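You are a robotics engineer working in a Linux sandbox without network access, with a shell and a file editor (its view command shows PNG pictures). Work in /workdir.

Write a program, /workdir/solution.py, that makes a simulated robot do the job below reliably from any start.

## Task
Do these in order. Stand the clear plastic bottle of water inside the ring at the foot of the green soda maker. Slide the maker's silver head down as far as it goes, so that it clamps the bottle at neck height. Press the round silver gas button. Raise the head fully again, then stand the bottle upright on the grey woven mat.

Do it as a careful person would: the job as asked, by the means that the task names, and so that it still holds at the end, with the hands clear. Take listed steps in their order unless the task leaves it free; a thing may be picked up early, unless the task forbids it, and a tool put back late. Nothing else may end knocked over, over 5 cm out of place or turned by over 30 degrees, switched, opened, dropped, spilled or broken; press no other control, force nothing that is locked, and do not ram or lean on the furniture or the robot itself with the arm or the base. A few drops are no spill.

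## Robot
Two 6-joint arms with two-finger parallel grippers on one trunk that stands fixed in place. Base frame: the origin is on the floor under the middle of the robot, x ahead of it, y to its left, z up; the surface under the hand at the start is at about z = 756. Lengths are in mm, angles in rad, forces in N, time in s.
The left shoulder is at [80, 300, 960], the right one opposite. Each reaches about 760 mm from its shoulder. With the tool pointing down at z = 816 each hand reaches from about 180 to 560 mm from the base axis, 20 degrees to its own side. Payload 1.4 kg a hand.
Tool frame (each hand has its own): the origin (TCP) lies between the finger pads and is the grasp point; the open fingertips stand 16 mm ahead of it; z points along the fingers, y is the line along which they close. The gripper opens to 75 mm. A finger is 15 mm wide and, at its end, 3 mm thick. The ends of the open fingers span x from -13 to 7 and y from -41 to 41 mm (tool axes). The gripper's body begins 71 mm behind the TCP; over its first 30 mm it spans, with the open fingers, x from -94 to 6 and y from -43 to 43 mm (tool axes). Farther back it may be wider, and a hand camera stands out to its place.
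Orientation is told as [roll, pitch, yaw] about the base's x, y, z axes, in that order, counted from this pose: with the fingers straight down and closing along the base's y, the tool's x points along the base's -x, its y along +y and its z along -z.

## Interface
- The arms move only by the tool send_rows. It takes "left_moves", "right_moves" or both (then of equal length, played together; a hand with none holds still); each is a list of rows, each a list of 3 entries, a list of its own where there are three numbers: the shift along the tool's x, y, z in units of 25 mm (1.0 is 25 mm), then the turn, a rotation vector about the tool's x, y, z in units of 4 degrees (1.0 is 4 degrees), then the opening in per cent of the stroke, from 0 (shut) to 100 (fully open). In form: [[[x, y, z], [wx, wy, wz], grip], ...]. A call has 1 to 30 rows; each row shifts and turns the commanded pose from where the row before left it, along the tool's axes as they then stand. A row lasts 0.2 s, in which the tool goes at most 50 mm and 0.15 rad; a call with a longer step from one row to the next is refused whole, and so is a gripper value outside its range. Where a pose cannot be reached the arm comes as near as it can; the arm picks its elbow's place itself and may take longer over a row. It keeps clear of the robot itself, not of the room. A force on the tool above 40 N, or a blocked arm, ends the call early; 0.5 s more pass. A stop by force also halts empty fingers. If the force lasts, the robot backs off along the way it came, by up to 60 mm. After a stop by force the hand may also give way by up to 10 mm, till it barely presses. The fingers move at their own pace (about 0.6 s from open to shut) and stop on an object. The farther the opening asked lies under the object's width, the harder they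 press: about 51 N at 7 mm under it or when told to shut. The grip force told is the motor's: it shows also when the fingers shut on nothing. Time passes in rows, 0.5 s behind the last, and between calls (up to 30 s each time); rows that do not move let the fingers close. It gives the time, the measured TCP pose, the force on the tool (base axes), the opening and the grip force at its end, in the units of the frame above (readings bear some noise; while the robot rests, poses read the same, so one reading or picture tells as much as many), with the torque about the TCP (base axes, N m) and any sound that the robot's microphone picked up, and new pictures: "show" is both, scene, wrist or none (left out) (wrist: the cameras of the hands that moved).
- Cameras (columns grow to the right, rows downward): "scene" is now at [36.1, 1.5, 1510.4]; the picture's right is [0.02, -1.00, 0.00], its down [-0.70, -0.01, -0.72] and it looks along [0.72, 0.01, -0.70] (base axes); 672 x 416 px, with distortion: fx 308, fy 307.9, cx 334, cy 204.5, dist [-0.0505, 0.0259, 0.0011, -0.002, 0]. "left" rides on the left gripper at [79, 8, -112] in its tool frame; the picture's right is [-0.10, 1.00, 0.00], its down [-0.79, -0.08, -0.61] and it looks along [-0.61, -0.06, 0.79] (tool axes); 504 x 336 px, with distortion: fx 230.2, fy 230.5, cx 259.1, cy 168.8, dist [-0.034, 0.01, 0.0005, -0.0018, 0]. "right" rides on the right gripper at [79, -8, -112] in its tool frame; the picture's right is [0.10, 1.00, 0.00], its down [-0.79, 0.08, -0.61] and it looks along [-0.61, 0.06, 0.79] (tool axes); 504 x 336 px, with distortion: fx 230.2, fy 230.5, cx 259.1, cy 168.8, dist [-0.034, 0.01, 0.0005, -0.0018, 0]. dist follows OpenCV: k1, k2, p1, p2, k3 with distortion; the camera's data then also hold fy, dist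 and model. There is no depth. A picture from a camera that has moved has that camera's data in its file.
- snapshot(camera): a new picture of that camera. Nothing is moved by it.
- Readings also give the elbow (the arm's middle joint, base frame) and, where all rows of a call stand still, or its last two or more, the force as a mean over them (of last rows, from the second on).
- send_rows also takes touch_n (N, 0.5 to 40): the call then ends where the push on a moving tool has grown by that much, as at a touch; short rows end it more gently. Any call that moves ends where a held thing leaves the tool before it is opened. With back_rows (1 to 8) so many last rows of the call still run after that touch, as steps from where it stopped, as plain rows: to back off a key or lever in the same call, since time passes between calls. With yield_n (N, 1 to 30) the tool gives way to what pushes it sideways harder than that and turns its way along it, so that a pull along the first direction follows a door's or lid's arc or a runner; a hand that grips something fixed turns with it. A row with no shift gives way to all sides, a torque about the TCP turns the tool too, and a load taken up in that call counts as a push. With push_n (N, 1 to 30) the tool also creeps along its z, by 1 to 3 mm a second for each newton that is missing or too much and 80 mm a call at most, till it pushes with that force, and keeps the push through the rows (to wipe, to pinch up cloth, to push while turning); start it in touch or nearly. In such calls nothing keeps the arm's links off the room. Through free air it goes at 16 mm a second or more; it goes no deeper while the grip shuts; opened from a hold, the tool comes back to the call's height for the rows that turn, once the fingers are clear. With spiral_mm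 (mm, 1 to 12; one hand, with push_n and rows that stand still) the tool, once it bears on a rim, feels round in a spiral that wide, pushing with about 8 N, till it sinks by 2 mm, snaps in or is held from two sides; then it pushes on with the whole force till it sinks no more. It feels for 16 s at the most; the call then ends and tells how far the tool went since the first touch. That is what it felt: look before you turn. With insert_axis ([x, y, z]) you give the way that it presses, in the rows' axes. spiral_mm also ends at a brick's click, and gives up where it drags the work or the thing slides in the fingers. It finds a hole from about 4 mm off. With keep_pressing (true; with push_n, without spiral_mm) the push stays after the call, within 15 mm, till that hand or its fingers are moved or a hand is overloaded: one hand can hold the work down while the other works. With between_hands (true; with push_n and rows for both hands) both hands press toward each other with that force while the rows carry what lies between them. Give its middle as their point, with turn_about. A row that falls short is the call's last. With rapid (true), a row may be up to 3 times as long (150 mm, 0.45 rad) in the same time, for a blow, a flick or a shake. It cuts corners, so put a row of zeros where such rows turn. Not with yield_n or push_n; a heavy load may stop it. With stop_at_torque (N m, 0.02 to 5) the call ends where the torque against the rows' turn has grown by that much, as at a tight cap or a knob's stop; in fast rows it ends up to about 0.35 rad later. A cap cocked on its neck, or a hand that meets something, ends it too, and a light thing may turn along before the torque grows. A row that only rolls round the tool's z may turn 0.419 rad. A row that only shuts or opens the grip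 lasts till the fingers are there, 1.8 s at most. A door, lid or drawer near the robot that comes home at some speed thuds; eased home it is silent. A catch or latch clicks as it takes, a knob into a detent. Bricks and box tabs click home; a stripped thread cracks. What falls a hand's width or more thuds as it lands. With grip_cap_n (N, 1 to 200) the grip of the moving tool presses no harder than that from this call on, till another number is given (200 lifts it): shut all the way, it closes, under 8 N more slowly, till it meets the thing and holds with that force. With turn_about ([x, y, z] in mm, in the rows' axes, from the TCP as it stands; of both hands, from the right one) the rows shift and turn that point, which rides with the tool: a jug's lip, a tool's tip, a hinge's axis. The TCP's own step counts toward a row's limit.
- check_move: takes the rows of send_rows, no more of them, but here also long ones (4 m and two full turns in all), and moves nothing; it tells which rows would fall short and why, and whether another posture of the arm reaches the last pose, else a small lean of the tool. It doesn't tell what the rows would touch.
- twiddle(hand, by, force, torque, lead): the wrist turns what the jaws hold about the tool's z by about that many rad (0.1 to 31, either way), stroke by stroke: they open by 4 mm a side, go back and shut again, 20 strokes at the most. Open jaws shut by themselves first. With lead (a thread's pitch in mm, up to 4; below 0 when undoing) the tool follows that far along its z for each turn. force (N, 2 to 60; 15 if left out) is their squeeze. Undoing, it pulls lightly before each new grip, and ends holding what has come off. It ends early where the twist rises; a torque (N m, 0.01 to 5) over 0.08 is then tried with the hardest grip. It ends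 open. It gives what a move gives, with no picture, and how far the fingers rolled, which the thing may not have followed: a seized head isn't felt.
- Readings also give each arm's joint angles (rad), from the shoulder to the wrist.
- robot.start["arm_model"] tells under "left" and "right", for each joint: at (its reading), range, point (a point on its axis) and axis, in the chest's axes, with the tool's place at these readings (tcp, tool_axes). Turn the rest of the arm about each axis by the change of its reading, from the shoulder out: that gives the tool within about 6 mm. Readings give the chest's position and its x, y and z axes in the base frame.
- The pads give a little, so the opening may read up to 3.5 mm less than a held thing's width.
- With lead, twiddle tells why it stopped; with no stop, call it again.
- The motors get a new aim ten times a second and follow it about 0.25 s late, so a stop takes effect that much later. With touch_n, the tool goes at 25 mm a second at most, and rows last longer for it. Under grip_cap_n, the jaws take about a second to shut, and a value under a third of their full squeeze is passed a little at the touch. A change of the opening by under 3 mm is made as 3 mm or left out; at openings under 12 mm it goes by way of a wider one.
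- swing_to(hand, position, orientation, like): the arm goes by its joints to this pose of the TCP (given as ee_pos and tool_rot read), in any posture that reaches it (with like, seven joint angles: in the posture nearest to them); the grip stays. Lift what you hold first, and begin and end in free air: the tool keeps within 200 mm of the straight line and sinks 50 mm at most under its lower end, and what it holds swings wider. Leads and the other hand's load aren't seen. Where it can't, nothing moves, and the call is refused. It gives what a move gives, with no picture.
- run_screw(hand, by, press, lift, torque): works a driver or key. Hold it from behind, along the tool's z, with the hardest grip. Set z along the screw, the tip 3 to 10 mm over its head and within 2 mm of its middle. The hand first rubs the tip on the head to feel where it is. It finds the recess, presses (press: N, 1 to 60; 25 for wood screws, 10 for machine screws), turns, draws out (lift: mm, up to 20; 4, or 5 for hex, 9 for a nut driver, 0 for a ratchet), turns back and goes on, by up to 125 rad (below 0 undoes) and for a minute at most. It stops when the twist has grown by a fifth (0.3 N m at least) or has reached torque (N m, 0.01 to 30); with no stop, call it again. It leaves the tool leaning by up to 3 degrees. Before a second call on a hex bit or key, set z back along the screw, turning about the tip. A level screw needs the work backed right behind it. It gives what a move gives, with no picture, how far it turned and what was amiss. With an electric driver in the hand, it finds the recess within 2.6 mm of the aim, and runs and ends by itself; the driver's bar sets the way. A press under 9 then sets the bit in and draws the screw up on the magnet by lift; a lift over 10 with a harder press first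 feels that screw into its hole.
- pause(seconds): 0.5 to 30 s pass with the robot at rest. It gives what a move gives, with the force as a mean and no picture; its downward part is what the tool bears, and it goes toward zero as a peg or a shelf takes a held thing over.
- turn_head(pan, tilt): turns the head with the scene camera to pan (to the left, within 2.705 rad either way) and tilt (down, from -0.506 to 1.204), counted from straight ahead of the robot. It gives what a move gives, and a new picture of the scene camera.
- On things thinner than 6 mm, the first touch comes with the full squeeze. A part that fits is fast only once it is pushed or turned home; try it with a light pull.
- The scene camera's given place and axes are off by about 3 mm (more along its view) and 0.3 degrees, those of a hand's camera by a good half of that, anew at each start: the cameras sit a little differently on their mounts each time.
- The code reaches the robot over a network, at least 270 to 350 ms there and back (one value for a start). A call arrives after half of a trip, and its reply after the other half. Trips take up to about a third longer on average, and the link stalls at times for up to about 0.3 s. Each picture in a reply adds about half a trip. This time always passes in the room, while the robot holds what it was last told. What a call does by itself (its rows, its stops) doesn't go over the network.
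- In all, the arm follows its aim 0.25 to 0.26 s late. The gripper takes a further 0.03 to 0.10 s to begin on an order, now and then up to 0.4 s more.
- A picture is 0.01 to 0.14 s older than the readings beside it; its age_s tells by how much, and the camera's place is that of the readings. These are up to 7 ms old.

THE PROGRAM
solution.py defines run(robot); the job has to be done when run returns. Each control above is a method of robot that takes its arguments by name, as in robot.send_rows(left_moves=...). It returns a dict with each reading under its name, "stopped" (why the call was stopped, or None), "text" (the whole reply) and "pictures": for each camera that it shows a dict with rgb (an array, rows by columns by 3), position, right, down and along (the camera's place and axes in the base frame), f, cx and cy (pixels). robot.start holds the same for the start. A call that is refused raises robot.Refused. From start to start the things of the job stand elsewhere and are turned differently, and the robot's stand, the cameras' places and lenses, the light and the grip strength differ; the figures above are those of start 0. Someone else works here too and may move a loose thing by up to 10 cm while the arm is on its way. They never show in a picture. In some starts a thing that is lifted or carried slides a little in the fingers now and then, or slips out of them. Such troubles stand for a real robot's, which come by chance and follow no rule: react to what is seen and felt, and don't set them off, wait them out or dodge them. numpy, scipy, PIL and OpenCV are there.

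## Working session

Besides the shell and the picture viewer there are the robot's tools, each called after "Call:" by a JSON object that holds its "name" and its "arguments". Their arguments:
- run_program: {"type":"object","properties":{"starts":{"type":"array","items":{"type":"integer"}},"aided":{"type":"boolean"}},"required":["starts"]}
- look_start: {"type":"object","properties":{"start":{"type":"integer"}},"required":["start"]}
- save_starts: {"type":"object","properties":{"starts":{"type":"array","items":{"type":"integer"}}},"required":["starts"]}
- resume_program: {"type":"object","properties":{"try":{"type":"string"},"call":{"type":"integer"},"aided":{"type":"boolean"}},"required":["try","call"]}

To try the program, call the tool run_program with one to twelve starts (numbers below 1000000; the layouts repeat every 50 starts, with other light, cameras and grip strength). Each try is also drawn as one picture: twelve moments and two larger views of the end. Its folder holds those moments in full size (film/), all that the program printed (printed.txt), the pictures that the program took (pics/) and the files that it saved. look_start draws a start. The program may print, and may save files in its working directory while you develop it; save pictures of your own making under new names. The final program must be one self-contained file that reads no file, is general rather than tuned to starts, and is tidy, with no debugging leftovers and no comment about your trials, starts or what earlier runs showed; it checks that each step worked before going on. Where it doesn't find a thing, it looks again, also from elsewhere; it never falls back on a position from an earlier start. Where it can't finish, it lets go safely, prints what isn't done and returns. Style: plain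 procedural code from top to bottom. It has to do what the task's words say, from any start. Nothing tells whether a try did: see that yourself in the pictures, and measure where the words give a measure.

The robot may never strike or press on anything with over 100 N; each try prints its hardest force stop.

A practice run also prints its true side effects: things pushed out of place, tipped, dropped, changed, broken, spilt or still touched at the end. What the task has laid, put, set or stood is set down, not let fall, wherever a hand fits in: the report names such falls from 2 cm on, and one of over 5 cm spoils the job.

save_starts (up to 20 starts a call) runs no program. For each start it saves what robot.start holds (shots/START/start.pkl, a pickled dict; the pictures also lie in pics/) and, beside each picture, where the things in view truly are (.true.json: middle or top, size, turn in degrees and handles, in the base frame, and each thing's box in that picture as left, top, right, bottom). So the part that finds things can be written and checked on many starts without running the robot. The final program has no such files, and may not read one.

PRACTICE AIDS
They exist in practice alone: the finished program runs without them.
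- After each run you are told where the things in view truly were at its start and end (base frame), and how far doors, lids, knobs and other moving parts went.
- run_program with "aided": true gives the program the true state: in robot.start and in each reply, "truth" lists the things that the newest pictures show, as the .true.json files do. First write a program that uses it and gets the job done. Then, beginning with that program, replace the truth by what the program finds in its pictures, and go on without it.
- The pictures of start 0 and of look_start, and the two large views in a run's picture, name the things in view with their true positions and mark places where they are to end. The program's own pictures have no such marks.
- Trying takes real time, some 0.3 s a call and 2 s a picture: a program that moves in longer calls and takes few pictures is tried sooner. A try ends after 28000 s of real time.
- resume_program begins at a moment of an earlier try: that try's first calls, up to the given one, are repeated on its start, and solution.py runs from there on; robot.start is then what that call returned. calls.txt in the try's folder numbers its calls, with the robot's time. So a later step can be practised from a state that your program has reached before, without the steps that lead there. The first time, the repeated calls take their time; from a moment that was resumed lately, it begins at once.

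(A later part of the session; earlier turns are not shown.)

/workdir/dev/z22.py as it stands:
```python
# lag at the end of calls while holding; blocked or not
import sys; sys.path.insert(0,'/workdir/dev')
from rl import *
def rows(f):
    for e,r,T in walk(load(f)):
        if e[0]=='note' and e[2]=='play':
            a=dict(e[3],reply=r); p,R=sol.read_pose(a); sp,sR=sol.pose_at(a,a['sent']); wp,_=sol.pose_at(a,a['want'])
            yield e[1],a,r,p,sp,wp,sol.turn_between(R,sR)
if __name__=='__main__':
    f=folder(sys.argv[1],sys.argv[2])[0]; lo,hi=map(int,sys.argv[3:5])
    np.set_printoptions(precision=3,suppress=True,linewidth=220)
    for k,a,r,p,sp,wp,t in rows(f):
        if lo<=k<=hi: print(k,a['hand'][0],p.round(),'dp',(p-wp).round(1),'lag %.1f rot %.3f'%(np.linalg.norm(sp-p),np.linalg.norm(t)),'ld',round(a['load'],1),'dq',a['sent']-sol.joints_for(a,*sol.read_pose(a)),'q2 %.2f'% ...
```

Call:
{"name": "run_program", "arguments": {"starts": [29,109,115,128,129,130,131,132,133,134,135,517]}}

```text
start 29: the program ran to its end; ended at 268 s after 149 calls; force stops 0; side effects: none; picture: runs/030_start29/film.png
truly, at the start (base frame, mm): soda bottle middle [431.0, -144.0, 869.0], turned -60.0 degrees; soda maker bottle seat top [562.0, -120.0, 777.0], turned -90.0 degrees; soda maker head middle [575.0, -120.0, 1084.0], slid to 0.8 (shut 0.0, open 58.0); soda maker gas button middle [680.0, -120.0, 1151.0], slid to -0.0 (shut 0.0, open 3.0); woven table mat middle [555.0, 210.0, 758.0], its own corners [[715.0, 452.0, 758.0], [384.0, 438.0, 760.0], [401.0, -23.0, 758.0], [732.0, -9.0, 759.0]], 100% lying open; soda maker middle [615.0, -120.0, 952.0], turned -90.0 degrees
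truly, at the end (base frame, mm): soda bottle middle [425.0, -154.0, 869.0], turned -65.0 degrees; soda maker bottle seat top [561.0, -121.0, 777.0], turned -90.0 degrees; soda maker head middle [574.0, -120.0, 1084.0], slid to 0.0 (shut 0.0, open 58.0); soda maker gas button middle [679.0, -120.0, 1151.0], slid to -0.0 (shut 0.0, open 3.0); woven table mat middle [555.0, 210.0, 758.0], its own corners [[715.0, 452.0, 758.0], [384.0, 438.0, 760.0], [401.0, -23.0, 758.0], [732.0, -9.0, 759.0]], 100% lying open
truly, parts that move: soda maker head slides from 0 (shut) to 58 (open) mm: 0.8 at the start, 0 to 0.8 on the way, 0 at the end; soda maker gas button slides from 0 (shut) to 3 (open) mm: -0 at the start, -0 to -0 on the way, -0 at the end
Trouble, trying to stand the bottle in the ring: the arm is blocked
Trouble, trying to stand the bottle in the ring: the arm is blocked
Trouble, drawing the right hand back: the arm is blocked
Trouble, trying to stand the bottle in the ring: stopped in row 5 (right hand): the arm was blocked; the commanded pose is now the measured one
Trouble, drawing the right hand back: the arm is blocked
Trouble, trying to stand the bottle in the ring: stopped in row 5 (right hand): the arm was blocked; the commanded pose is now the measured one
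Trouble, trying to stand the bottle in the ring: the arm is blocked
Not done: stand the bottle in the ring; slide the head down; press the gas button; raise the head; stand the bottle on the mat

start 109: the program ran to its end; ended at 283 s after 151 calls; force stops 0; side effects: none; picture: runs/030_start109/film.png
truly, at the start (base frame, mm): soda bottle middle [450.0, -309.0, 869.0], turned 179.0 degrees; soda maker bottle seat top [562.0, -70.0, 777.0], turned -90.0 degrees; soda maker head middle [575.0, -70.0, 1084.0], slid to 0.8 (shut 0.0, open 58.0); soda maker gas button middle [680.0, -70.0, 1151.0], slid to -0.0 (shut 0.0, open 3.0); woven table mat middle [555.0, 260.0, 758.0], its own corners [[715.0, 502.0, 758.0], [384.0, 488.0, 760.0], [401.0, 27.0, 758.0], [732.0, 41.0, 759.0]], 100% lying open
truly, at the end (base frame, mm): soda bottle middle [530.0, 274.0, 870.0], turned -112.0 degrees; soda maker bottle seat top [562.0, -70.0, 777.0], turned -90.0 degrees; soda maker head middle [575.0, -70.0, 1084.0], slid to 0.2 (shut 0.0, open 58.0); soda maker gas button middle [680.0, -70.0, 1151.0], slid to -0.0 (shut 0.0, open 3.0); woven table mat middle [555.0, 260.0, 758.0], its own corners [[715.0, 502.0, 758.0], [384.0, 488.0, 760.0], [401.0, 27.0, 758.0], [732.0, 41.0, 759.0]], 100% lying open
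truly, parts that move: soda maker head slides from 0 (shut) to 58 (open) mm: 0.8 at the start, 0 to 58 on the way, 0.2 at the end; soda maker gas button slides from 0 (shut) to 3 (open) mm: -0 at the start, -0 to 3 on the way, -0 at the end
Done: the water is fizzed and the bottle stands on the mat.

start 115: the program ran to its end; ended at 358 s after 189 calls; force stops 0; side effects: none; picture: runs/030_start115/film.png
truly, at the start (base frame, mm): soda bottle middle [429.0, -175.0, 869.0], turned -13.0 degrees; soda maker bottle seat top [562.0, -70.0, 777.0], turned -90.0 degrees; soda maker head middle [575.0, -70.0, 1084.0], slid to 0.8 (shut 0.0, open 58.0); soda maker gas button middle [680.0, -70.0, 1151.0], slid to -0.0 (shut 0.0, open 3.0); woven table mat middle [555.0, 260.0, 758.0], its own corners [[715.0, 502.0, 758.0], [384.0, 488.0, 760.0], [401.0, 27.0, 758.0], [732.0, 41.0, 759.0]], 100% lying open; soda maker middle [615.0, -70.0, 952.0], turned -90.0 degrees
truly, at the end (base frame, mm): soda bottle middle [521.0, 267.0, 870.0], turned 54.0 degrees; soda maker bottle seat top [560.0, -77.0, 777.0], turned -87.0 degrees; soda maker head middle [573.0, -77.0, 1084.0], slid to 0.1 (shut 0.0, open 58.0); soda maker gas button middle [678.0, -72.0, 1151.0], slid to -0.0 (shut 0.0, open 3.0); woven table mat middle [555.0, 260.0, 758.0], its own corners [[715.0, 502.0, 758.0], [384.0, 488.0, 760.0], [401.0, 27.0, 758.0], [732.0, 41.0, 759.0]], 100% lying open
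truly, parts that move: soda maker head slides from 0 (shut) to 58 (open) mm: 0.8 at the start, 0 to 58 on the way, 0.1 at the end; soda maker gas button slides from 0 (shut) to 3 (open) mm: -0 at the start, -0 to 3 on the way, -0 at the end
Trouble, trying to stand the bottle on the mat: the bottle has left the fingers
Done: the water is fizzed and the bottle stands on the mat.

start 128: the program ran to its end; ended at 309 s after 157 calls; force stops 0; side effects: none; picture: runs/030_start128/film.png
truly, at the start (base frame, mm): soda bottle middle [456.0, -270.0, 869.0], turned 165.0 degrees; soda maker bottle seat top [512.0, -20.0, 777.0], turned -90.0 degrees; soda maker head middle [525.0, -20.0, 1084.0], slid to 0.8 (shut 0.0, open 58.0); soda maker gas button middle [630.0, -20.0, 1151.0], slid to -0.0 (shut 0.0, open 3.0); woven table mat middle [505.0, 310.0, 758.0], its own corners [[665.0, 552.0, 758.0], [334.0, 538.0, 760.0], [351.0, 77.0, 758.0], [682.0, 91.0, 759.0]], 100% lying open; soda maker middle [565.0, -20.0, 952.0], turned -90.0 degrees
truly, at the end (base frame, mm): soda bottle middle [523.0, 303.0, 870.0], turned -122.0 degrees; soda maker bottle seat top [512.0, -20.0, 777.0], turned -90.0 degrees; soda maker head middle [525.0, -20.0, 1084.0], slid to 0.2 (shut 0.0, open 58.0); soda maker gas button middle [630.0, -20.0, 1151.0], slid to -0.0 (shut 0.0, open 3.0); woven table mat middle [505.0, 310.0, 758.0], its own corners [[665.0, 552.0, 758.0], [334.0, 538.0, 760.0], [351.0, 77.0, 758.0], [682.0, 91.0, 759.0]], 100% lying open
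truly, parts that move: soda maker head slides from 0 (shut) to 58 (open) mm: 0.8 at the start, 0 to 58 on the way, 0.2 at the end; soda maker gas button slides from 0 (shut) to 3 (open) mm: -0 at the start, -0 to 3 on the way, -0 at the end
Done: the water is fizzed and the bottle stands on the mat.

start 129: the program ran to its end; ended at 245 s after 134 calls; force stops 0; side effects: soda bottle is still touched; picture: runs/030_start129/film.png
truly, at the start (base frame, mm): soda bottle middle [431.0, -144.0, 869.0], turned -60.0 degrees; soda maker bottle seat top [562.0, -120.0, 777.0], turned -90.0 degrees; soda maker head middle [575.0, -120.0, 1084.0], slid to 0.8 (shut 0.0, open 58.0); soda maker gas button middle [680.0, -120.0, 1151.0], slid to -0.0 (shut 0.0, open 3.0); woven table mat middle [555.0, 210.0, 758.0], its own corners [[715.0, 452.0, 758.0], [384.0, 438.0, 760.0], [401.0, -23.0, 758.0], [732.0, -9.0, 759.0]], 100% lying open; soda maker middle [615.0, -120.0, 952.0], turned -90.0 degrees
truly, at the end (base frame, mm): soda bottle middle [535.0, -142.0, 904.0], turned -65.0 degrees; soda maker bottle seat top [561.0, -118.0, 777.0], turned -91.0 degrees; soda maker head middle [574.0, -118.0, 1084.0], slid to 0.4 (shut 0.0, open 58.0); soda maker gas button middle [679.0, -119.0, 1151.0], slid to -0.0 (shut 0.0, open 3.0); woven table mat middle [555.0, 210.0, 758.0], its own corners [[715.0, 452.0, 758.0], [384.0, 438.0, 760.0], [401.0, -23.0, 758.0], [732.0, -9.0, 759.0]], 100% lying open; soda maker middle [614.0, -119.0, 952.0], turned -91.0 degrees
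truly, parts that move: soda maker head slides from 0 (shut) to 58 (open) mm: 0.8 at the start, 0.3 to 0.8 on the way, 0.4 at the end; soda maker gas button slides from 0 (shut) to 3 (open) mm: -0 at the start, -0 to -0 on the way, -0 at the end
Trouble, trying to stand the bottle in the ring: the arm is blocked
Trouble, drawing the right hand back: the arm is blocked
Trouble, trying to stand the bottle in the ring: stopped in row 5 (right hand): the arm was blocked; the commanded pose is now the measured one
Trouble, drawing the right hand back: the arm is blocked
Trouble, trying to stand the bottle in the ring: stopped in row 5 (right hand): the arm was blocked; the commanded pose is now the measured one
Trouble, trying to stand the bottle in the ring: the arm is blocked
Trouble, trying to stand the bottle in the ring: the arm is blocked
Trouble, drawing the right hand back: the arm is blocked
Not done: stand the bottle in the ring; slide the head down; press the gas button; raise the head; stand the bottle on the mat

start 130: the program ran to its end; ended at 589 s after 354 calls; force stops 0; side effects: none; picture: runs/030_start130/film.png
truly, at the start (base frame, mm): soda bottle middle [511.0, -218.0, 869.0], turned 107.0 degrees; soda maker bottle seat top [562.0, -70.0, 777.0], turned -90.0 degrees; soda maker head middle [575.0, -70.0, 1084.0], slid to 0.8 (shut 0.0, open 58.0); soda maker gas button middle [680.0, -70.0, 1151.0], slid to -0.0 (shut 0.0, open 3.0); woven table mat middle [555.0, 260.0, 758.0], its own corners [[715.0, 502.0, 758.0], [384.0, 488.0, 760.0], [401.0, 27.0, 758.0], [732.0, 41.0, 759.0]], 100% lying open; soda maker middle [615.0, -70.0, 952.0], turned -90.0 degrees
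truly, at the end (base frame, mm): soda bottle middle [550.0, 218.0, 870.0], turned -175.0 degrees; soda maker bottle seat top [561.0, -69.0, 777.0], turned -91.0 degrees; soda maker head middle [574.0, -69.0, 1084.0], slid to 0.2 (shut 0.0, open 58.0); soda maker gas button middle [679.0, -70.0, 1151.0], slid to -0.0 (shut 0.0, open 3.0); woven table mat middle [555.0, 260.0, 758.0], its own corners [[715.0, 502.0, 758.0], [384.0, 488.0, 760.0], [401.0, 27.0, 758.0], [732.0, 41.0, 759.0]], 100% lying open
truly, parts that move: soda maker head slides from 0 (shut) to 58 (open) mm: 0.8 at the start, 0 to 58 on the way, 0.2 at the end; soda maker gas button slides from 0 (shut) to 3 (open) mm: -0 at the start, -0 to 3 on the way, -0 at the end
Trouble, trying to stand the bottle in the ring: the bottle doesn't stand within the ring
Trouble, trying to stand the bottle in the ring: the bottle doesn't stand within the ring
Trouble, trying to stand the bottle in the ring: the bottle doesn't stand within the ring
Done: the water is fizzed and the bottle stands on the mat.

start 131: the program ran to its end; ended at 289 s after 150 calls; force stops 0; side effects: none; picture: runs/030_start131/film.png
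truly, at the start (base frame, mm): soda bottle middle [425.0, -247.0, 869.0], turned 166.0 degrees; soda maker bottle seat top [512.0, -120.0, 777.0], turned -90.0 degrees; soda maker head middle [525.0, -120.0, 1084.0], slid to 0.8 (shut 0.0, open 58.0); soda maker gas button middle [630.0, -120.0, 1151.0], slid to -0.0 (shut 0.0, open 3.0); woven table mat middle [505.0, 210.0, 758.0], its own corners [[665.0, 452.0, 758.0], [334.0, 438.0, 760.0], [351.0, -23.0, 758.0], [682.0, -9.0, 759.0]], 100% lying open; soda maker middle [565.0, -120.0, 952.0], turned -90.0 degrees
truly, at the end (base frame, mm): soda bottle middle [502.0, 203.0, 870.0], turned -147.0 degrees; soda maker bottle seat top [512.0, -120.0, 777.0], turned -90.0 degrees; soda maker head middle [525.0, -120.0, 1084.0], slid to 0.2 (shut 0.0, open 58.0); soda maker gas button middle [630.0, -120.0, 1151.0], slid to -0.0 (shut 0.0, open 3.0); woven table mat middle [505.0, 210.0, 758.0], its own corners [[665.0, 452.0, 758.0], [334.0, 438.0, 760.0], [351.0, -23.0, 758.0], [682.0, -9.0, 759.0]], 100% lying open
truly, parts that move: soda maker head slides from 0 (shut) to 58 (open) mm: 0.8 at the start, 0 to 58 on the way, 0.2 at the end; soda maker gas button slides from 0 (shut) to 3 (open) mm: -0 at the start, -0 to 3 on the way, -0 at the end
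Done: the water is fizzed and the bottle stands on the mat.

start 132: the program ran to its end; ended at 307 s after 154 calls; force stops 0; side effects: none; picture: runs/030_start132/film.png
truly, at the start (base frame, mm): soda bottle middle [357.0, -177.0, 869.0], turned 102.0 degrees; soda maker bottle seat top [512.0, -70.0, 777.0], turned -90.0 degrees; soda maker head middle [525.0, -70.0, 1084.0], slid to 0.8 (shut 0.0, open 58.0); soda maker gas button middle [630.0, -70.0, 1151.0], slid to -0.0 (shut 0.0, open 3.0); woven table mat middle [505.0, 260.0, 758.0], its own corners [[665.0, 502.0, 758.0], [334.0, 488.0, 760.0], [351.0, 27.0, 758.0], [682.0, 41.0, 759.0]], 100% lying open; soda maker middle [565.0, -70.0, 952.0], turned -90.0 degrees
truly, at the end (base frame, mm): soda bottle middle [541.0, 227.0, 870.0], turned 153.0 degrees; soda maker bottle seat top [512.0, -70.0, 777.0], turned -90.0 degrees; soda maker head middle [525.0, -70.0, 1084.0], slid to 0.2 (shut 0.0, open 58.0); soda maker gas button middle [630.0, -70.0, 1151.0], slid to -0.0 (shut 0.0, open 3.0); woven table mat middle [505.0, 260.0, 758.0], its own corners [[665.0, 502.0, 758.0], [334.0, 488.0, 760.0], [351.0, 27.0, 758.0], [682.0, 41.0, 759.0]], 100% lying open
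truly, parts that move: soda maker head slides from 0 (shut) to 58 (open) mm: 0.8 at the start, 0 to 58 on the way, 0.2 at the end; soda maker gas button slides from 0 (shut) to 3 (open) mm: -0 at the start, -0 to 3 on the way, -0 at the end
Done: the water is fizzed and the bottle stands on the mat.

start 133: the program ran to its end; ended at 292 s after 154 calls; force stops 0; side effects: none; picture: runs/030_start133/film.png
truly, at the start (base frame, mm): soda bottle middle [398.0, -193.0, 869.0], turned 24.0 degrees; soda maker bottle seat top [512.0, -20.0, 777.0], turned -90.0 degrees; soda maker head middle [525.0, -20.0, 1084.0], slid to 0.8 (shut 0.0, open 58.0); soda maker gas button middle [630.0, -20.0, 1151.0], slid to -0.0 (shut 0.0, open 3.0); woven table mat middle [505.0, 310.0, 758.0], its own corners [[665.0, 552.0, 758.0], [334.0, 538.0, 760.0], [351.0, 77.0, 758.0], [682.0, 91.0, 759.0]], 100% lying open; soda maker middle [565.0, -20.0, 952.0], turned -90.0 degrees
truly, at the end (base frame, mm): soda bottle middle [506.0, 326.0, 870.0], turned 90.0 degrees; soda maker bottle seat top [512.0, -20.0, 777.0], turned -90.0 degrees; soda maker head middle [525.0, -20.0, 1084.0], slid to 0.2 (shut 0.0, open 58.0); soda maker gas button middle [630.0, -20.0, 1151.0], slid to -0.0 (shut 0.0, open 3.0); woven table mat middle [505.0, 310.0, 758.0], its own corners [[665.0, 552.0, 758.0], [334.0, 538.0, 760.0], [351.0, 77.0, 758.0], [682.0, 91.0, 759.0]], 100% lying open
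truly, parts that move: soda maker head slides from 0 (shut) to 58 (open) mm: 0.8 at the start, 0 to 58 on the way, 0.2 at the end; soda maker gas button slides from 0 (shut) to 3 (open) mm: -0 at the start, -0 to 3 on the way, -0 at the end
Done: the water is fizzed and the bottle stands on the mat.

start 134: the program ran to its end; ended at 374 s after 207 calls; force stops 0; side effects: none; picture: runs/030_start134/film.png
truly, at the start (base frame, mm): soda bottle middle [466.0, -304.0, 869.0], turned -104.0 degrees; soda maker bottle seat top [562.0, -70.0, 777.0], turned -90.0 degrees; soda maker head middle [575.0, -70.0, 1084.0], slid to 0.8 (shut 0.0, open 58.0); soda maker gas button middle [680.0, -70.0, 1151.0], slid to -0.0 (shut 0.0, open 3.0); woven table mat middle [555.0, 260.0, 758.0], its own corners [[715.0, 502.0, 758.0], [384.0, 488.0, 760.0], [401.0, 27.0, 758.0], [732.0, 41.0, 759.0]], 100% lying open; soda maker middle [615.0, -70.0, 952.0], turned -90.0 degrees
truly, at the end (base frame, mm): soda bottle middle [543.0, 244.0, 870.0], turned -33.0 degrees; soda maker bottle seat top [561.0, -69.0, 777.0], turned -90.0 degrees; soda maker head middle [574.0, -69.0, 1084.0], slid to 0.1 (shut 0.0, open 58.0); soda maker gas button middle [679.0, -69.0, 1151.0], slid to -0.0 (shut 0.0, open 3.0); woven table mat middle [555.0, 260.0, 758.0], its own corners [[715.0, 502.0, 758.0], [384.0, 488.0, 760.0], [401.0, 27.0, 758.0], [732.0, 41.0, 759.0]], 100% lying open
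truly, parts that move: soda maker head slides from 0 (shut) to 58 (open) mm: 0.8 at the start, 0 to 58 on the way, 0.1 at the end; soda maker gas button slides from 0 (shut) to 3 (open) mm: -0 at the start, -0 to 3 on the way, -0 at the end
Trouble, trying to stand the bottle on the mat: the bottle has left the fingers
Done: the water is fizzed and the bottle stands on the mat.

start 135: the program ran to its end; ended at 281 s after 151 calls; force stops 0; side effects: none; picture: runs/030_start135/film.png
truly, at the start (base frame, mm): soda bottle middle [407.0, -280.0, 869.0], turned 167.0 degrees; soda maker bottle seat top [512.0, -70.0, 777.0], turned -90.0 degrees; soda maker head middle [525.0, -70.0, 1084.0], slid to 0.8 (shut 0.0, open 58.0); soda maker gas button middle [630.0, -70.0, 1151.0], slid to -0.0 (shut 0.0, open 3.0); woven table mat middle [505.0, 260.0, 758.0], its own corners [[665.0, 502.0, 758.0], [334.0, 488.0, 760.0], [351.0, 27.0, 758.0], [682.0, 41.0, 759.0]], 100% lying open; soda maker middle [565.0, -70.0, 952.0], turned -90.0 degrees
truly, at the end (base frame, mm): soda bottle middle [535.0, 278.0, 870.0], turned -128.0 degrees; soda maker bottle seat top [512.0, -70.0, 777.0], turned -90.0 degrees; soda maker head middle [525.0, -70.0, 1084.0], slid to 0.3 (shut 0.0, open 58.0); soda maker gas button middle [630.0, -70.0, 1151.0], slid to -0.0 (shut 0.0, open 3.0); woven table mat middle [505.0, 260.0, 758.0], its own corners [[665.0, 502.0, 758.0], [334.0, 488.0, 760.0], [351.0, 27.0, 758.0], [682.0, 41.0, 759.0]], 100% lying open
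truly, parts that move: soda maker head slides from 0 (shut) to 58 (open) mm: 0.8 at the start, 0 to 58 on the way, 0.3 at the end; soda maker gas button slides from 0 (shut) to 3 (open) mm: -0 at the start, -0 to 3 on the way, -0 at the end
Done: the water is fizzed and the bottle stands on the mat.

start 517: the program ran to its end; ended at 286 s after 153 calls; force stops 0; side effects: none; picture: runs/030_start517/film.png
truly, at the start (base frame, mm): soda bottle middle [448.0, 69.0, 869.0], turned -93.0 degrees; soda maker bottle seat top [412.0, 313.0, 777.0], turned -45.0 degrees; soda maker head middle [421.0, 322.0, 1084.0], slid to 0.8 (shut 0.0, open 58.0); soda maker gas button middle [495.0, 396.0, 1151.0], slid to -0.0 (shut 0.0, open 3.0); woven table mat middle [174.0, 541.0, 758.0], its own corners [[116.0, 825.0, 758.0], [-109.0, 581.0, 760.0], [229.0, 267.0, 758.0], [453.0, 511.0, 759.0]], 100% lying open; soda maker middle [449.0, 350.0, 952.0], turned -45.0 degrees
truly, at the end (base frame, mm): soda bottle middle [344.0, 488.0, 870.0], turned -109.0 degrees; soda maker bottle seat top [412.0, 313.0, 777.0], turned -45.0 degrees; soda maker head middle [421.0, 322.0, 1084.0], slid to 0.6 (shut 0.0, open 58.0); soda maker gas button middle [495.0, 396.0, 1151.0], slid to -0.0 (shut 0.0, open 3.0); woven table mat middle [174.0, 541.0, 758.0], its own corners [[116.0, 825.0, 758.0], [-109.0, 581.0, 760.0], [229.0, 267.0, 758.0], [453.0, 511.0, 759.0]], 100% lying open; soda maker middle [449.0, 350.0, 952.0], turned -45.0 degrees
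truly, parts that move: soda maker head slides from 0 (shut) to 58 (open) mm: 0.8 at the start, 0.6 to 58 on the way, 0.6 at the end; soda maker gas button slides from 0 (shut) to 3 (open) mm: -0 at the start, -0 to 3 on the way, -0 at the end
Done: the water is fizzed and the bottle stands on the mat.
```

```bash
cd /workdir; python dev/rl.py 030 29 - 0 75 | cut -c1-220; python dev/z22.py 030 29 24 60 | cut -c1-220
```

```text
0 0s step name=find the soda maker and the bottle
8 15s step name=stand the bottle in the ring
9 18s maker maker=[ 573.8 -116. ]/0.9/0 score=0.48 drop=1.41
10 20s bottle foot=[ 442.5 -140.2  756.5] score=0.59
10 20s plan R [ 328. -577. 1305.] cost=1.20 rest=[]
13 26s sight R [ 511. -206. 1091.] sh [ 29.   5. -36.] tn [0.3 9.1 1.1] score=0.41 bscore=0 ok=True
15 29s sight R [ 485. -206. 1117.] sh [ 32.   6. -39.] tn [-0.3  9.8  1.7] score=0.43 bscore=0 ok=True
18 33s bottle foot=[ 442.3 -140.2  756.5] score=0.60
20 36s sight R [ 411. -202.  967.] sh [ 43.   5. -38.] tn [0.1 8.  1.9] score=0.25 bscore=0.26 ok=True
21 36s bottle foot=[ 442.4 -140.2  756.5] score=0.59
23 40s sight R [ 429. -164.  965.] sh [ 42.   2. -41.] tn [-1.1  8.6  1.7] score=0.20 bscore=0.35 ok=True
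26 45s taken R [ 442. -142.  970.]
31 57s trouble text=the arm is blocked
41 74s step name=stand the bottle in the ring
42 75s maker maker=[ 573.7 -116.1]/0.9/0 score=0.49 drop=1.60
43 77s bottle foot=[ 428.3 -140.7  756.5] score=0.57
43 77s plan R [ 330. -577. 1304.] cost=1.40 rest=[]
46 83s sight R [ 512. -207. 1092.] sh [ 29.   3. -36.] tn [0.1 9.3 1.5] score=0.41 bscore=0 ok=True
48 86s sight R [ 486. -210. 1116.] sh [ 32.   4. -39.] tn [-0.2 10.   2. ] score=0.43 bscore=0 ok=True
51 90s bottle foot=[ 428.3 -140.8  756.5] score=0.58
53 94s sight R [ 397. -198.  969.] sh [ 43.   7. -39.] tn [0.2 8.2 1.8] score=0.25 bscore=0.27 ok=True
54 94s bottle foot=[ 428.4 -140.8  756.5] score=0.58
56 97s sight R [ 414. -165.  965.] sh [ 42.   3. -40.] tn [-1.   8.8  1.6] score=0.22 bscore=0.34 ok=True
60 104s taken R [ 426. -142.  968.]
68 116s hold R [ 427. -143.  992.] slid=[0.1 2.  1.9] turned=[ 3.2 -0.4  0. ] score=0.31
69 119s maker maker=[ 573.7 -115.6]/0.7/0 score=0.47 drop=1.37
69 119s gate R [ 427. -143.  992.] gate=[ 494.8 -231.2  776.5] azimuth=55.67
75 127s hold R [ 495. -233. 1012.] slid=[-0.3  0.9  1.7] turned=[ 0.3 -0.1  0. ] score=0.29
24 r [ 400. -145. 1010.] dp [ 0.7 -0.2  1.1] lag 2.1 rot 0.003 ld 0.0 dq [ 0.003  0.009 -0.007 -0.003 -0.004  0.004] q2 2.74 
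25 r [ 400. -144. 1011.] dp [1.1 0.5 2.1] lag 1.6 rot 0.006 ld 0.0 dq [ 0.002  0.009 -0.003 -0.007 -0.005  0.005] q2 2.74 
27 r [ 403. -145. 1025.] dp [ 3.5 -0.9 -0.8] lag 46.1 rot 0.172 ld 6.2 dq [-0.001 -0.042 -0.035 -0.099  0.009  0.005] q2 2.67 
28 r [ 398. -146. 1012.] dp [ -1.4  -1.5 -13.8] lag 57.1 rot 0.227 ld 6.2 dq [-0.004 -0.044 -0.038 -0.152  0.019  0.01 ] q2 2.68 stopped in row 2 (right hand): the arm was blocked
29 r [ 397. -145. 1013.] dp [ -1.7  -1.  -13.3] lag 64.8 rot 0.270 ld 6.8 dq [ 0.003 -0.039 -0.047 -0.177  0.006 -0.008] q2 2.67 stopped in row 7 (right hand): the arm was blocked
30 r [ 401. -143. 1061.] dp [ 1.7  0.8 34.5] lag 20.9 rot 0.067 ld 7.4 dq [-0.003 -0.019 -0.03  -0.014 -0.003 -0.006] q2 2.67 
31 r [ 396. -145. 1013.] dp [ -3.5  -0.7 -13.6] lag 38.0 rot 0.167 ld 7.4 dq [-0.003 -0.013 -0.03  -0.114 -0.004 -0.013] q2 2.70 stopped in row 2 (right hand): the arm was blocked
32 r [ 384. -145. 1012.] dp [1.5 0.4 1.9] lag 4.2 rot 0.012 ld 0.0 dq [ 0.001 -0.018  0.009  0.025  0.004 -0.01 ] q2 2.81 stopped in row 4 (right hand): the arm was blocked
33 r [ 384. -146. 1012.] dp [ 0.9 -0.4  2.4] lag 1.4 rot 0.004 ld 0.0 dq [-0.003 -0.002  0.003 -0.001  0.007  0.002] q2 2.80 
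34 r [ 384. -146. 1011.] dp [ 0.9 -0.6  1.7] lag 0.7 rot 0.002 ld 0.0 dq [ 0.    -0.001 -0.001  0.     0.001  0.001] q2 2.80 
35 r [ 384. -146. 1011.] dp [ 0.  -0.2 -0.8] lag 0.8 rot 0.002 ld 0.0 dq [ 0.    -0.002 -0.001  0.001  0.001  0.001] q2 2.80 
36 r [ 360. -179. 1010.] dp [-0.9 -0.3 -1.6] lag 2.4 rot 0.006 ld 0.0 dq [-0.003 -0.008  0.002 -0.005  0.005  0.01 ] q2 2.89 
38 r [ 361. -179. 1008.] dp [-0.7  0.3 -3.5] lag 3.6 rot 0.009 ld 0.0 dq [-0.001 -0.003 -0.004 -0.008  0.     0.008] q2 2.88 
39 r [ 360. -180. 1155.] dp [-1.7 -0.9 -1. ] lag 6.3 rot 0.006 ld 0.0 dq [ 0.004  0.    -0.021  0.015 -0.002 -0.   ] q2 2.40 
40 r [ 444. -325. 1302.] dp [  82.8 -146.2  146.3] lag 1.5 rot 0.013 ld 0.0 dq [ 0.004  0.006 -0.02   0.022 -0.012  0.004] q2 1.60 
44 r [ 483. -211. 1128.] dp [-0.1 -1.6  6.6] lag 6.8 rot 0.018 ld 0.0 dq [ 0.001  0.011  0.008 -0.004  0.014 -0.01 ] q2 1.96 
45 r [ 483. -210. 1127.] dp [-0.3 -1.1  6.4] lag 6.5 rot 0.016 ld 0.0 dq [-0.     0.011  0.008 -0.004  0.013 -0.01 ] q2 1.96 
47 r [ 454. -213. 1155.] dp [ 0.3 -0.7 -1.6] lag 2.7 rot 0.012 ld 0.0 dq [-0.002 -0.01   0.008 -0.01  -0.     0.001] q2 2.09 
49 r [ 454. -214. 1155.] dp [ 0.1 -0.8 -1.4] lag 2.4 rot 0.012 ld 0.0 dq [-0.001 -0.01   0.008 -0.01  -0.004  0.001] q2 2.09 
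50 r [ 355. -205. 1154.] dp [-0.4 -0.1 -0. ] lag 1.7 rot 0.002 ld 0.0 dq [-0.002 -0.007  0.008 -0.008  0.002  0.006] q2 2.44 
52 r [ 354. -205. 1008.] dp [-1.3  0.2  0.9] lag 5.2 rot 0.015 ld 0.0 dq [-0.003  0.027  0.008 -0.028  0.003  0.008] q2 2.92 
55 r [ 373. -169. 1005.] dp [ 1.1 -0.5 -0.6] lag 1.6 rot 0.007 ld 0.0 dq [ 0.006  0.005 -0.003 -0.002 -0.007 -0.006] q2 2.83 
57 r [ 387. -148. 1010.] dp [ 1.8 -1.   2. ] lag 2.0 rot 0.010 ld 0.0 dq [ 0.006  0.01  -0.003 -0.009 -0.005  0.01 ] q2 2.79 
58 r [ 385. -146. 1009.] dp [0.2 0.2 0.7] lag 4.2 rot 0.018 ld 0.0 dq [ 0.003  0.013  0.006 -0.012 -0.003  0.013] q2 2.80 
59 r [ 384. -145. 1008.] dp [-0.6  1.3  0.6] lag 3.8 rot 0.015 ld 0.0 dq [ 0.003  0.005  0.004  0.005 -0.008  0.   ] q2 2.80 
```

```bash
cd /workdir; python dev/rl.py 030 129 - 0 70 | cut -c1-220; python dev/z22.py 030 129 24 60 | cut -c1-220; cat dev/z22.py
```

```text
0 0s step name=find the soda maker and the bottle
8 15s step name=stand the bottle in the ring
9 18s maker maker=[ 561.  -119.9]/0.2/0 score=0.43 drop=1.04
10 20s bottle foot=[ 432.8 -145.7  756.5] score=0.57
10 20s plan R [ 329. -577. 1304.] cost=1.20 rest=[]
13 26s sight R [ 485. -212. 1089.] sh [ 15.   3. -37.] tn [0.4 9.3 0.4] score=0.42 bscore=0 ok=True
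15 29s sight R [ 474. -212. 1117.] sh [ 21.   3. -41.] tn [0.5 9.6 1.1] score=0.45 bscore=0 ok=True
18 33s bottle foot=[ 432.7 -145.6  756.5] score=0.57
20 36s sight R [ 402. -214.  967.] sh [ 33.  -6. -41.] tn [-0.4  7.5  2.6] score=0.31 bscore=0.37 ok=True
22 39s sight R [ 387. -207.  959.] sh [ 31.  -7. -45.] tn [-0.4  7.6  2.5] score=0.29 bscore=0.36 ok=True
23 39s bottle foot=[ 432.8 -145.6  756.5] score=0.57
25 42s sight R [ 419. -167.  966.] sh [ 31.  -8. -48.] tn [-1.5  7.6  2.5] score=0.30 bscore=0.40 ok=True
28 47s taken R [ 431. -147.  969.]
31 50s hold R [ 432. -150.  985.] slid=[1.9 3.5 5.2] turned=[ 1.1 -0.3  0. ] score=0.37
32 52s maker maker=[ 562.  -120.4]/0.4/0 score=0.42 drop=0.83
32 52s gate R [ 432. -150.  985.] gate=[ 482.5 -235.6  776.5] azimuth=55.40
36 58s hold R [ 483. -240. 1006.] slid=[-0.3  0.6  2.5] turned=[ 1.  -0.8  0. ] score=0.38
39 61s ring R [ 482. -239. 1007.] maker=[ 562.7 -120.1]/0.2/0 score=0.48 seen=[ 491.7 -221.   792. ] axis=ax[-0.8 -2.2] held=([ 485.9 -237.2  792. ] ax[-0.6  0.2]) bscore=0.57
41 63s ring R [ 476. -256. 1005.] maker=[ 563.2 -120.4]/0.4/0 score=0.48 seen=[ 487.2 -235.9  789.4] axis=ax[-0.8 -2.6] held=([ 484.8 -237.1  789.4] ax[-0.2  0.2]) bscore=0.58
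44 74s trouble text=the arm is blocked
47 83s step name=stand the bottle in the ring
48 84s maker maker=[ 562.5 -120.2]/0.3/0 score=0.42 drop=1.26
49 86s bottle foot=[ 542.  -144.   776.5] score=0.32
49 86s plan R [ 533. -155.  999.] cost=1.00 rest=[]
50 91s trouble text=stopped in row 5 (right hand): the arm was blocked; the commanded pose is now the measured
53 101s step name=stand the bottle in the ring
54 102s maker maker=[ 560.5 -117.4]/-0.7/0 score=0.42 drop=0.39
55 104s bottle foot=[ 482.9 -162.2  756.5] score=0.32
55 104s plan R [ 455. -172. 1007.] cost=4.87 rest=[]
56 109s trouble text=stopped in row 5 (right hand): the arm was blocked; the commanded pose is now the measured
66 129s step name=stand the bottle in the ring
67 130s maker maker=[ 561.3 -118.2]/-0.5/0 score=0.45 drop=0.54
68 132s bottle foot=[ 429.2 -161.1  756.5] score=0.51
68 132s plan R [ 330. -578. 1305.] cost=1.40 rest=[]
24 r [ 388. -159. 1013.] dp [ 0.2 -0.1  0.7] lag 2.7 rot 0.008 ld 0.0 dq [ 0.004  0.006 -0.009  0.014 -0.004 -0.006] q2 2.79 
26 r [ 399. -140. 1017.] dp [-1.2  0.2  1.9] lag 3.7 rot 0.009 ld 0.0 dq [ 0.003  0.013 -0.012  0.004 -0.008  0.004] q2 2.75 
27 r [ 400. -139. 1017.] dp [-0.1  0.7  1.8] lag 2.6 rot 0.006 ld 0.0 dq [ 0.002  0.013 -0.006 -0.009 -0.007  0.004] q2 2.75 
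29 r [ 401. -142. 1032.] dp [ 1.4 -1.9 -1.3] lag 47.9 rot 0.176 ld 6.2 dq [-0.002 -0.035 -0.041 -0.104  0.005  0.007] q2 2.69 
33 r [ 452. -231. 1036.] dp [ 2.6 -1.1  3.1] lag 28.1 rot 0.119 ld 6.2 dq [-0.006 -0.012 -0.034 -0.086  0.004  0.014] q2 2.49 
34 r [ 452. -231. 1054.] dp [ 2.9 -1.   0.5] lag 35.9 rot 0.145 ld 6.2 dq [-0.007 -0.03  -0.034 -0.094  0.006  0.014] q2 2.45 
37 r [ 452. -231. 1054.] dp [ 2.9 -1.1  0.6] lag 35.8 rot 0.145 ld 6.2 dq [-0.007 -0.03  -0.034 -0.094  0.006  0.014] q2 2.45 
38 r [ 451. -231. 1055.] dp [ 1.2 -0.8  1.5] lag 32.1 rot 0.137 ld 6.2 dq [-0.006 -0.02  -0.033 -0.1    0.009  0.018] q2 2.45 
40 r [ 445. -247. 1052.] dp [ 0.7 -1.1 -1.1] lag 23.9 rot 0.112 ld 6.2 dq [-0.004 -0.015 -0.018 -0.094 -0.001  0.017] q2 2.47 
42 r [ 512. -147. 1042.] dp [ -0.6  -1.6 -12.4] lag 59.0 rot 0.230 ld 6.2 dq [ 0.007 -0.028 -0.046 -0.154 -0.026 -0.002] q2 2.24 stopped in row 14 (right hand): the arm was blocke
43 r [ 512. -146. 1042.] dp [ -0.6  -0.8 -12.3] lag 71.2 rot 0.257 ld 6.8 dq [ 0.002 -0.049 -0.054 -0.155 -0.015  0.002] q2 2.23 stopped in row 7 (right hand): the arm was blocked
44 r [ 512. -146. 1045.] dp [-1.4 -0.1 -9.4] lag 72.4 rot 0.270 ld 7.4 dq [-0.005 -0.044 -0.054 -0.174 -0.013  0.003] q2 2.23 stopped in row 8 (right hand): the arm was blocked
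45 r [ 499. -147. 1043.] dp [ -2.6   0.  -10.9] lag 58.0 rot 0.211 ld 6.2 dq [-0.003 -0.047 -0.038 -0.121 -0.023 -0.004] q2 2.31 stopped in row 7 (right hand): the arm was blocked
46 r [ 499. -148. 1051.] dp [-3.3 -0.5 -3.6] lag 61.4 rot 0.224 ld 6.8 dq [ 0.    -0.038 -0.056 -0.125 -0.02  -0.005] q2 2.29 stopped in row 7 (right hand): the arm was blocked
47 r [ 502. -147. 1047.] dp [ 0.4 -0.1 -7.2] lag 62.1 rot 0.232 ld 7.4 dq [ 0.002 -0.039 -0.048 -0.139 -0.024 -0.005] q2 2.28 stopped in row 8 (right hand): the arm was blocked
50 r [ 492. -152. 1064.] dp [-10.7  -4.7 -98.9] lag 106.1 rot 0.309 ld 0.0 dq [ 0.001 -0.036 -0.146 -0.155  0.024  0.041] q2 2.06 stopped in row 5 (right hand): the arm was blocked
51 r [ 430. -160. 1044.] dp [  4.1   3.2 -10.5] lag 46.2 rot 0.199 ld 6.2 dq [-0.01  -0.057 -0.004 -0.127 -0.019 -0.011] q2 2.63 stopped in row 15 (right hand): the arm was blocke
52 r [ 424. -163. 1051.] dp [-1.5  0.3 -3.6] lag 48.1 rot 0.202 ld 6.8 dq [-0.002 -0.043 -0.028 -0.117 -0.031 -0.015] q2 2.62 stopped in row 7 (right hand): the arm was blocked
53 r [ 424. -163. 1054.] dp [-1.6  0.1 -0.1] lag 53.0 rot 0.213 ld 7.4 dq [-0.    -0.025 -0.048 -0.137 -0.02  -0.002] q2 2.60 stopped in row 8 (right hand): the arm was blocked
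56 r [ 413. -163. 1124.] dp [-11.5   0.  -38.2] lag 45.2 rot 0.151 ld 0.0 dq [ 0.001  0.023 -0.079 -0.098 -0.006  0.004] q2 2.34 stopped in row 5 (right hand): the arm was blocked
57 r [ 402. -154. 1017.] dp [10.8 -1.   0.2] lag 13.0 rot 0.012 ld 0.0 dq [ 0.008 -0.034  0.045  0.002 -0.003 -0.002] q2 2.82 stopped in row 24 (right hand): the arm was blocke
58 r [ 395. -155. 1018.] dp [ 3.7 -1.6  1.1] lag 8.0 rot 0.029 ld 0.0 dq [ 0.002 -0.017  0.013  0.016  0.021  0.007] q2 2.82 
59 r [ 395. -155. 1017.] dp [ 4.2 -2.1  0.5] lag 0.9 rot 0.004 ld 0.0 dq [ 0.001 -0.005 -0.001  0.007  0.002  0.002] q2 2.81 
60 r [ 396. -156. 1018.] dp [ 1.6 -0.9 -0.5] lag 1.9 rot 0.009 ld 0.0 dq [-0.001 -0.005  0.     0.005  0.009  0.003] q2 2.81 
# lag at the end of calls while holding; blocked or not
import sys; sys.path.insert(0,'/workdir/dev')
from rl import *
def rows(f):
    for e,r,T in walk(load(f)):
        if e[0]=='note' and e[2]=='play':
            a=dict(e[3],reply=r); p,R=sol.read_pose(a); sp,sR=sol.pose_at(a,a['sent']); wp,_=sol.pose_at(a,a['want'])
            yield e[1],a,r,p,sp,wp,sol.turn_between(R,sR)
if __name__=='__main__':
    f=folder(sys.argv[1],sys.argv[2])[0]; lo,hi=map(int,sys.argv[3:5])
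    np.set_printoptions(precision=3,suppress=True,linewidth=220)
    for k,a,r,p,sp,wp,t in rows(f):
        if lo<=k<=hi: print(k,a['hand'][0],p.round(),'dp',(p-wp).round(1),'lag %.1f rot %.3f'%(np.linalg.norm(sp-p),np.linalg.norm(t)),'ld',round(a['load'],1),'dq',a['sent']-sol.joints_for(a,*sol.read_pose(a)),'q2 %.2f'%a['sent'][2],(r['stopped'] or '')[:50])
```

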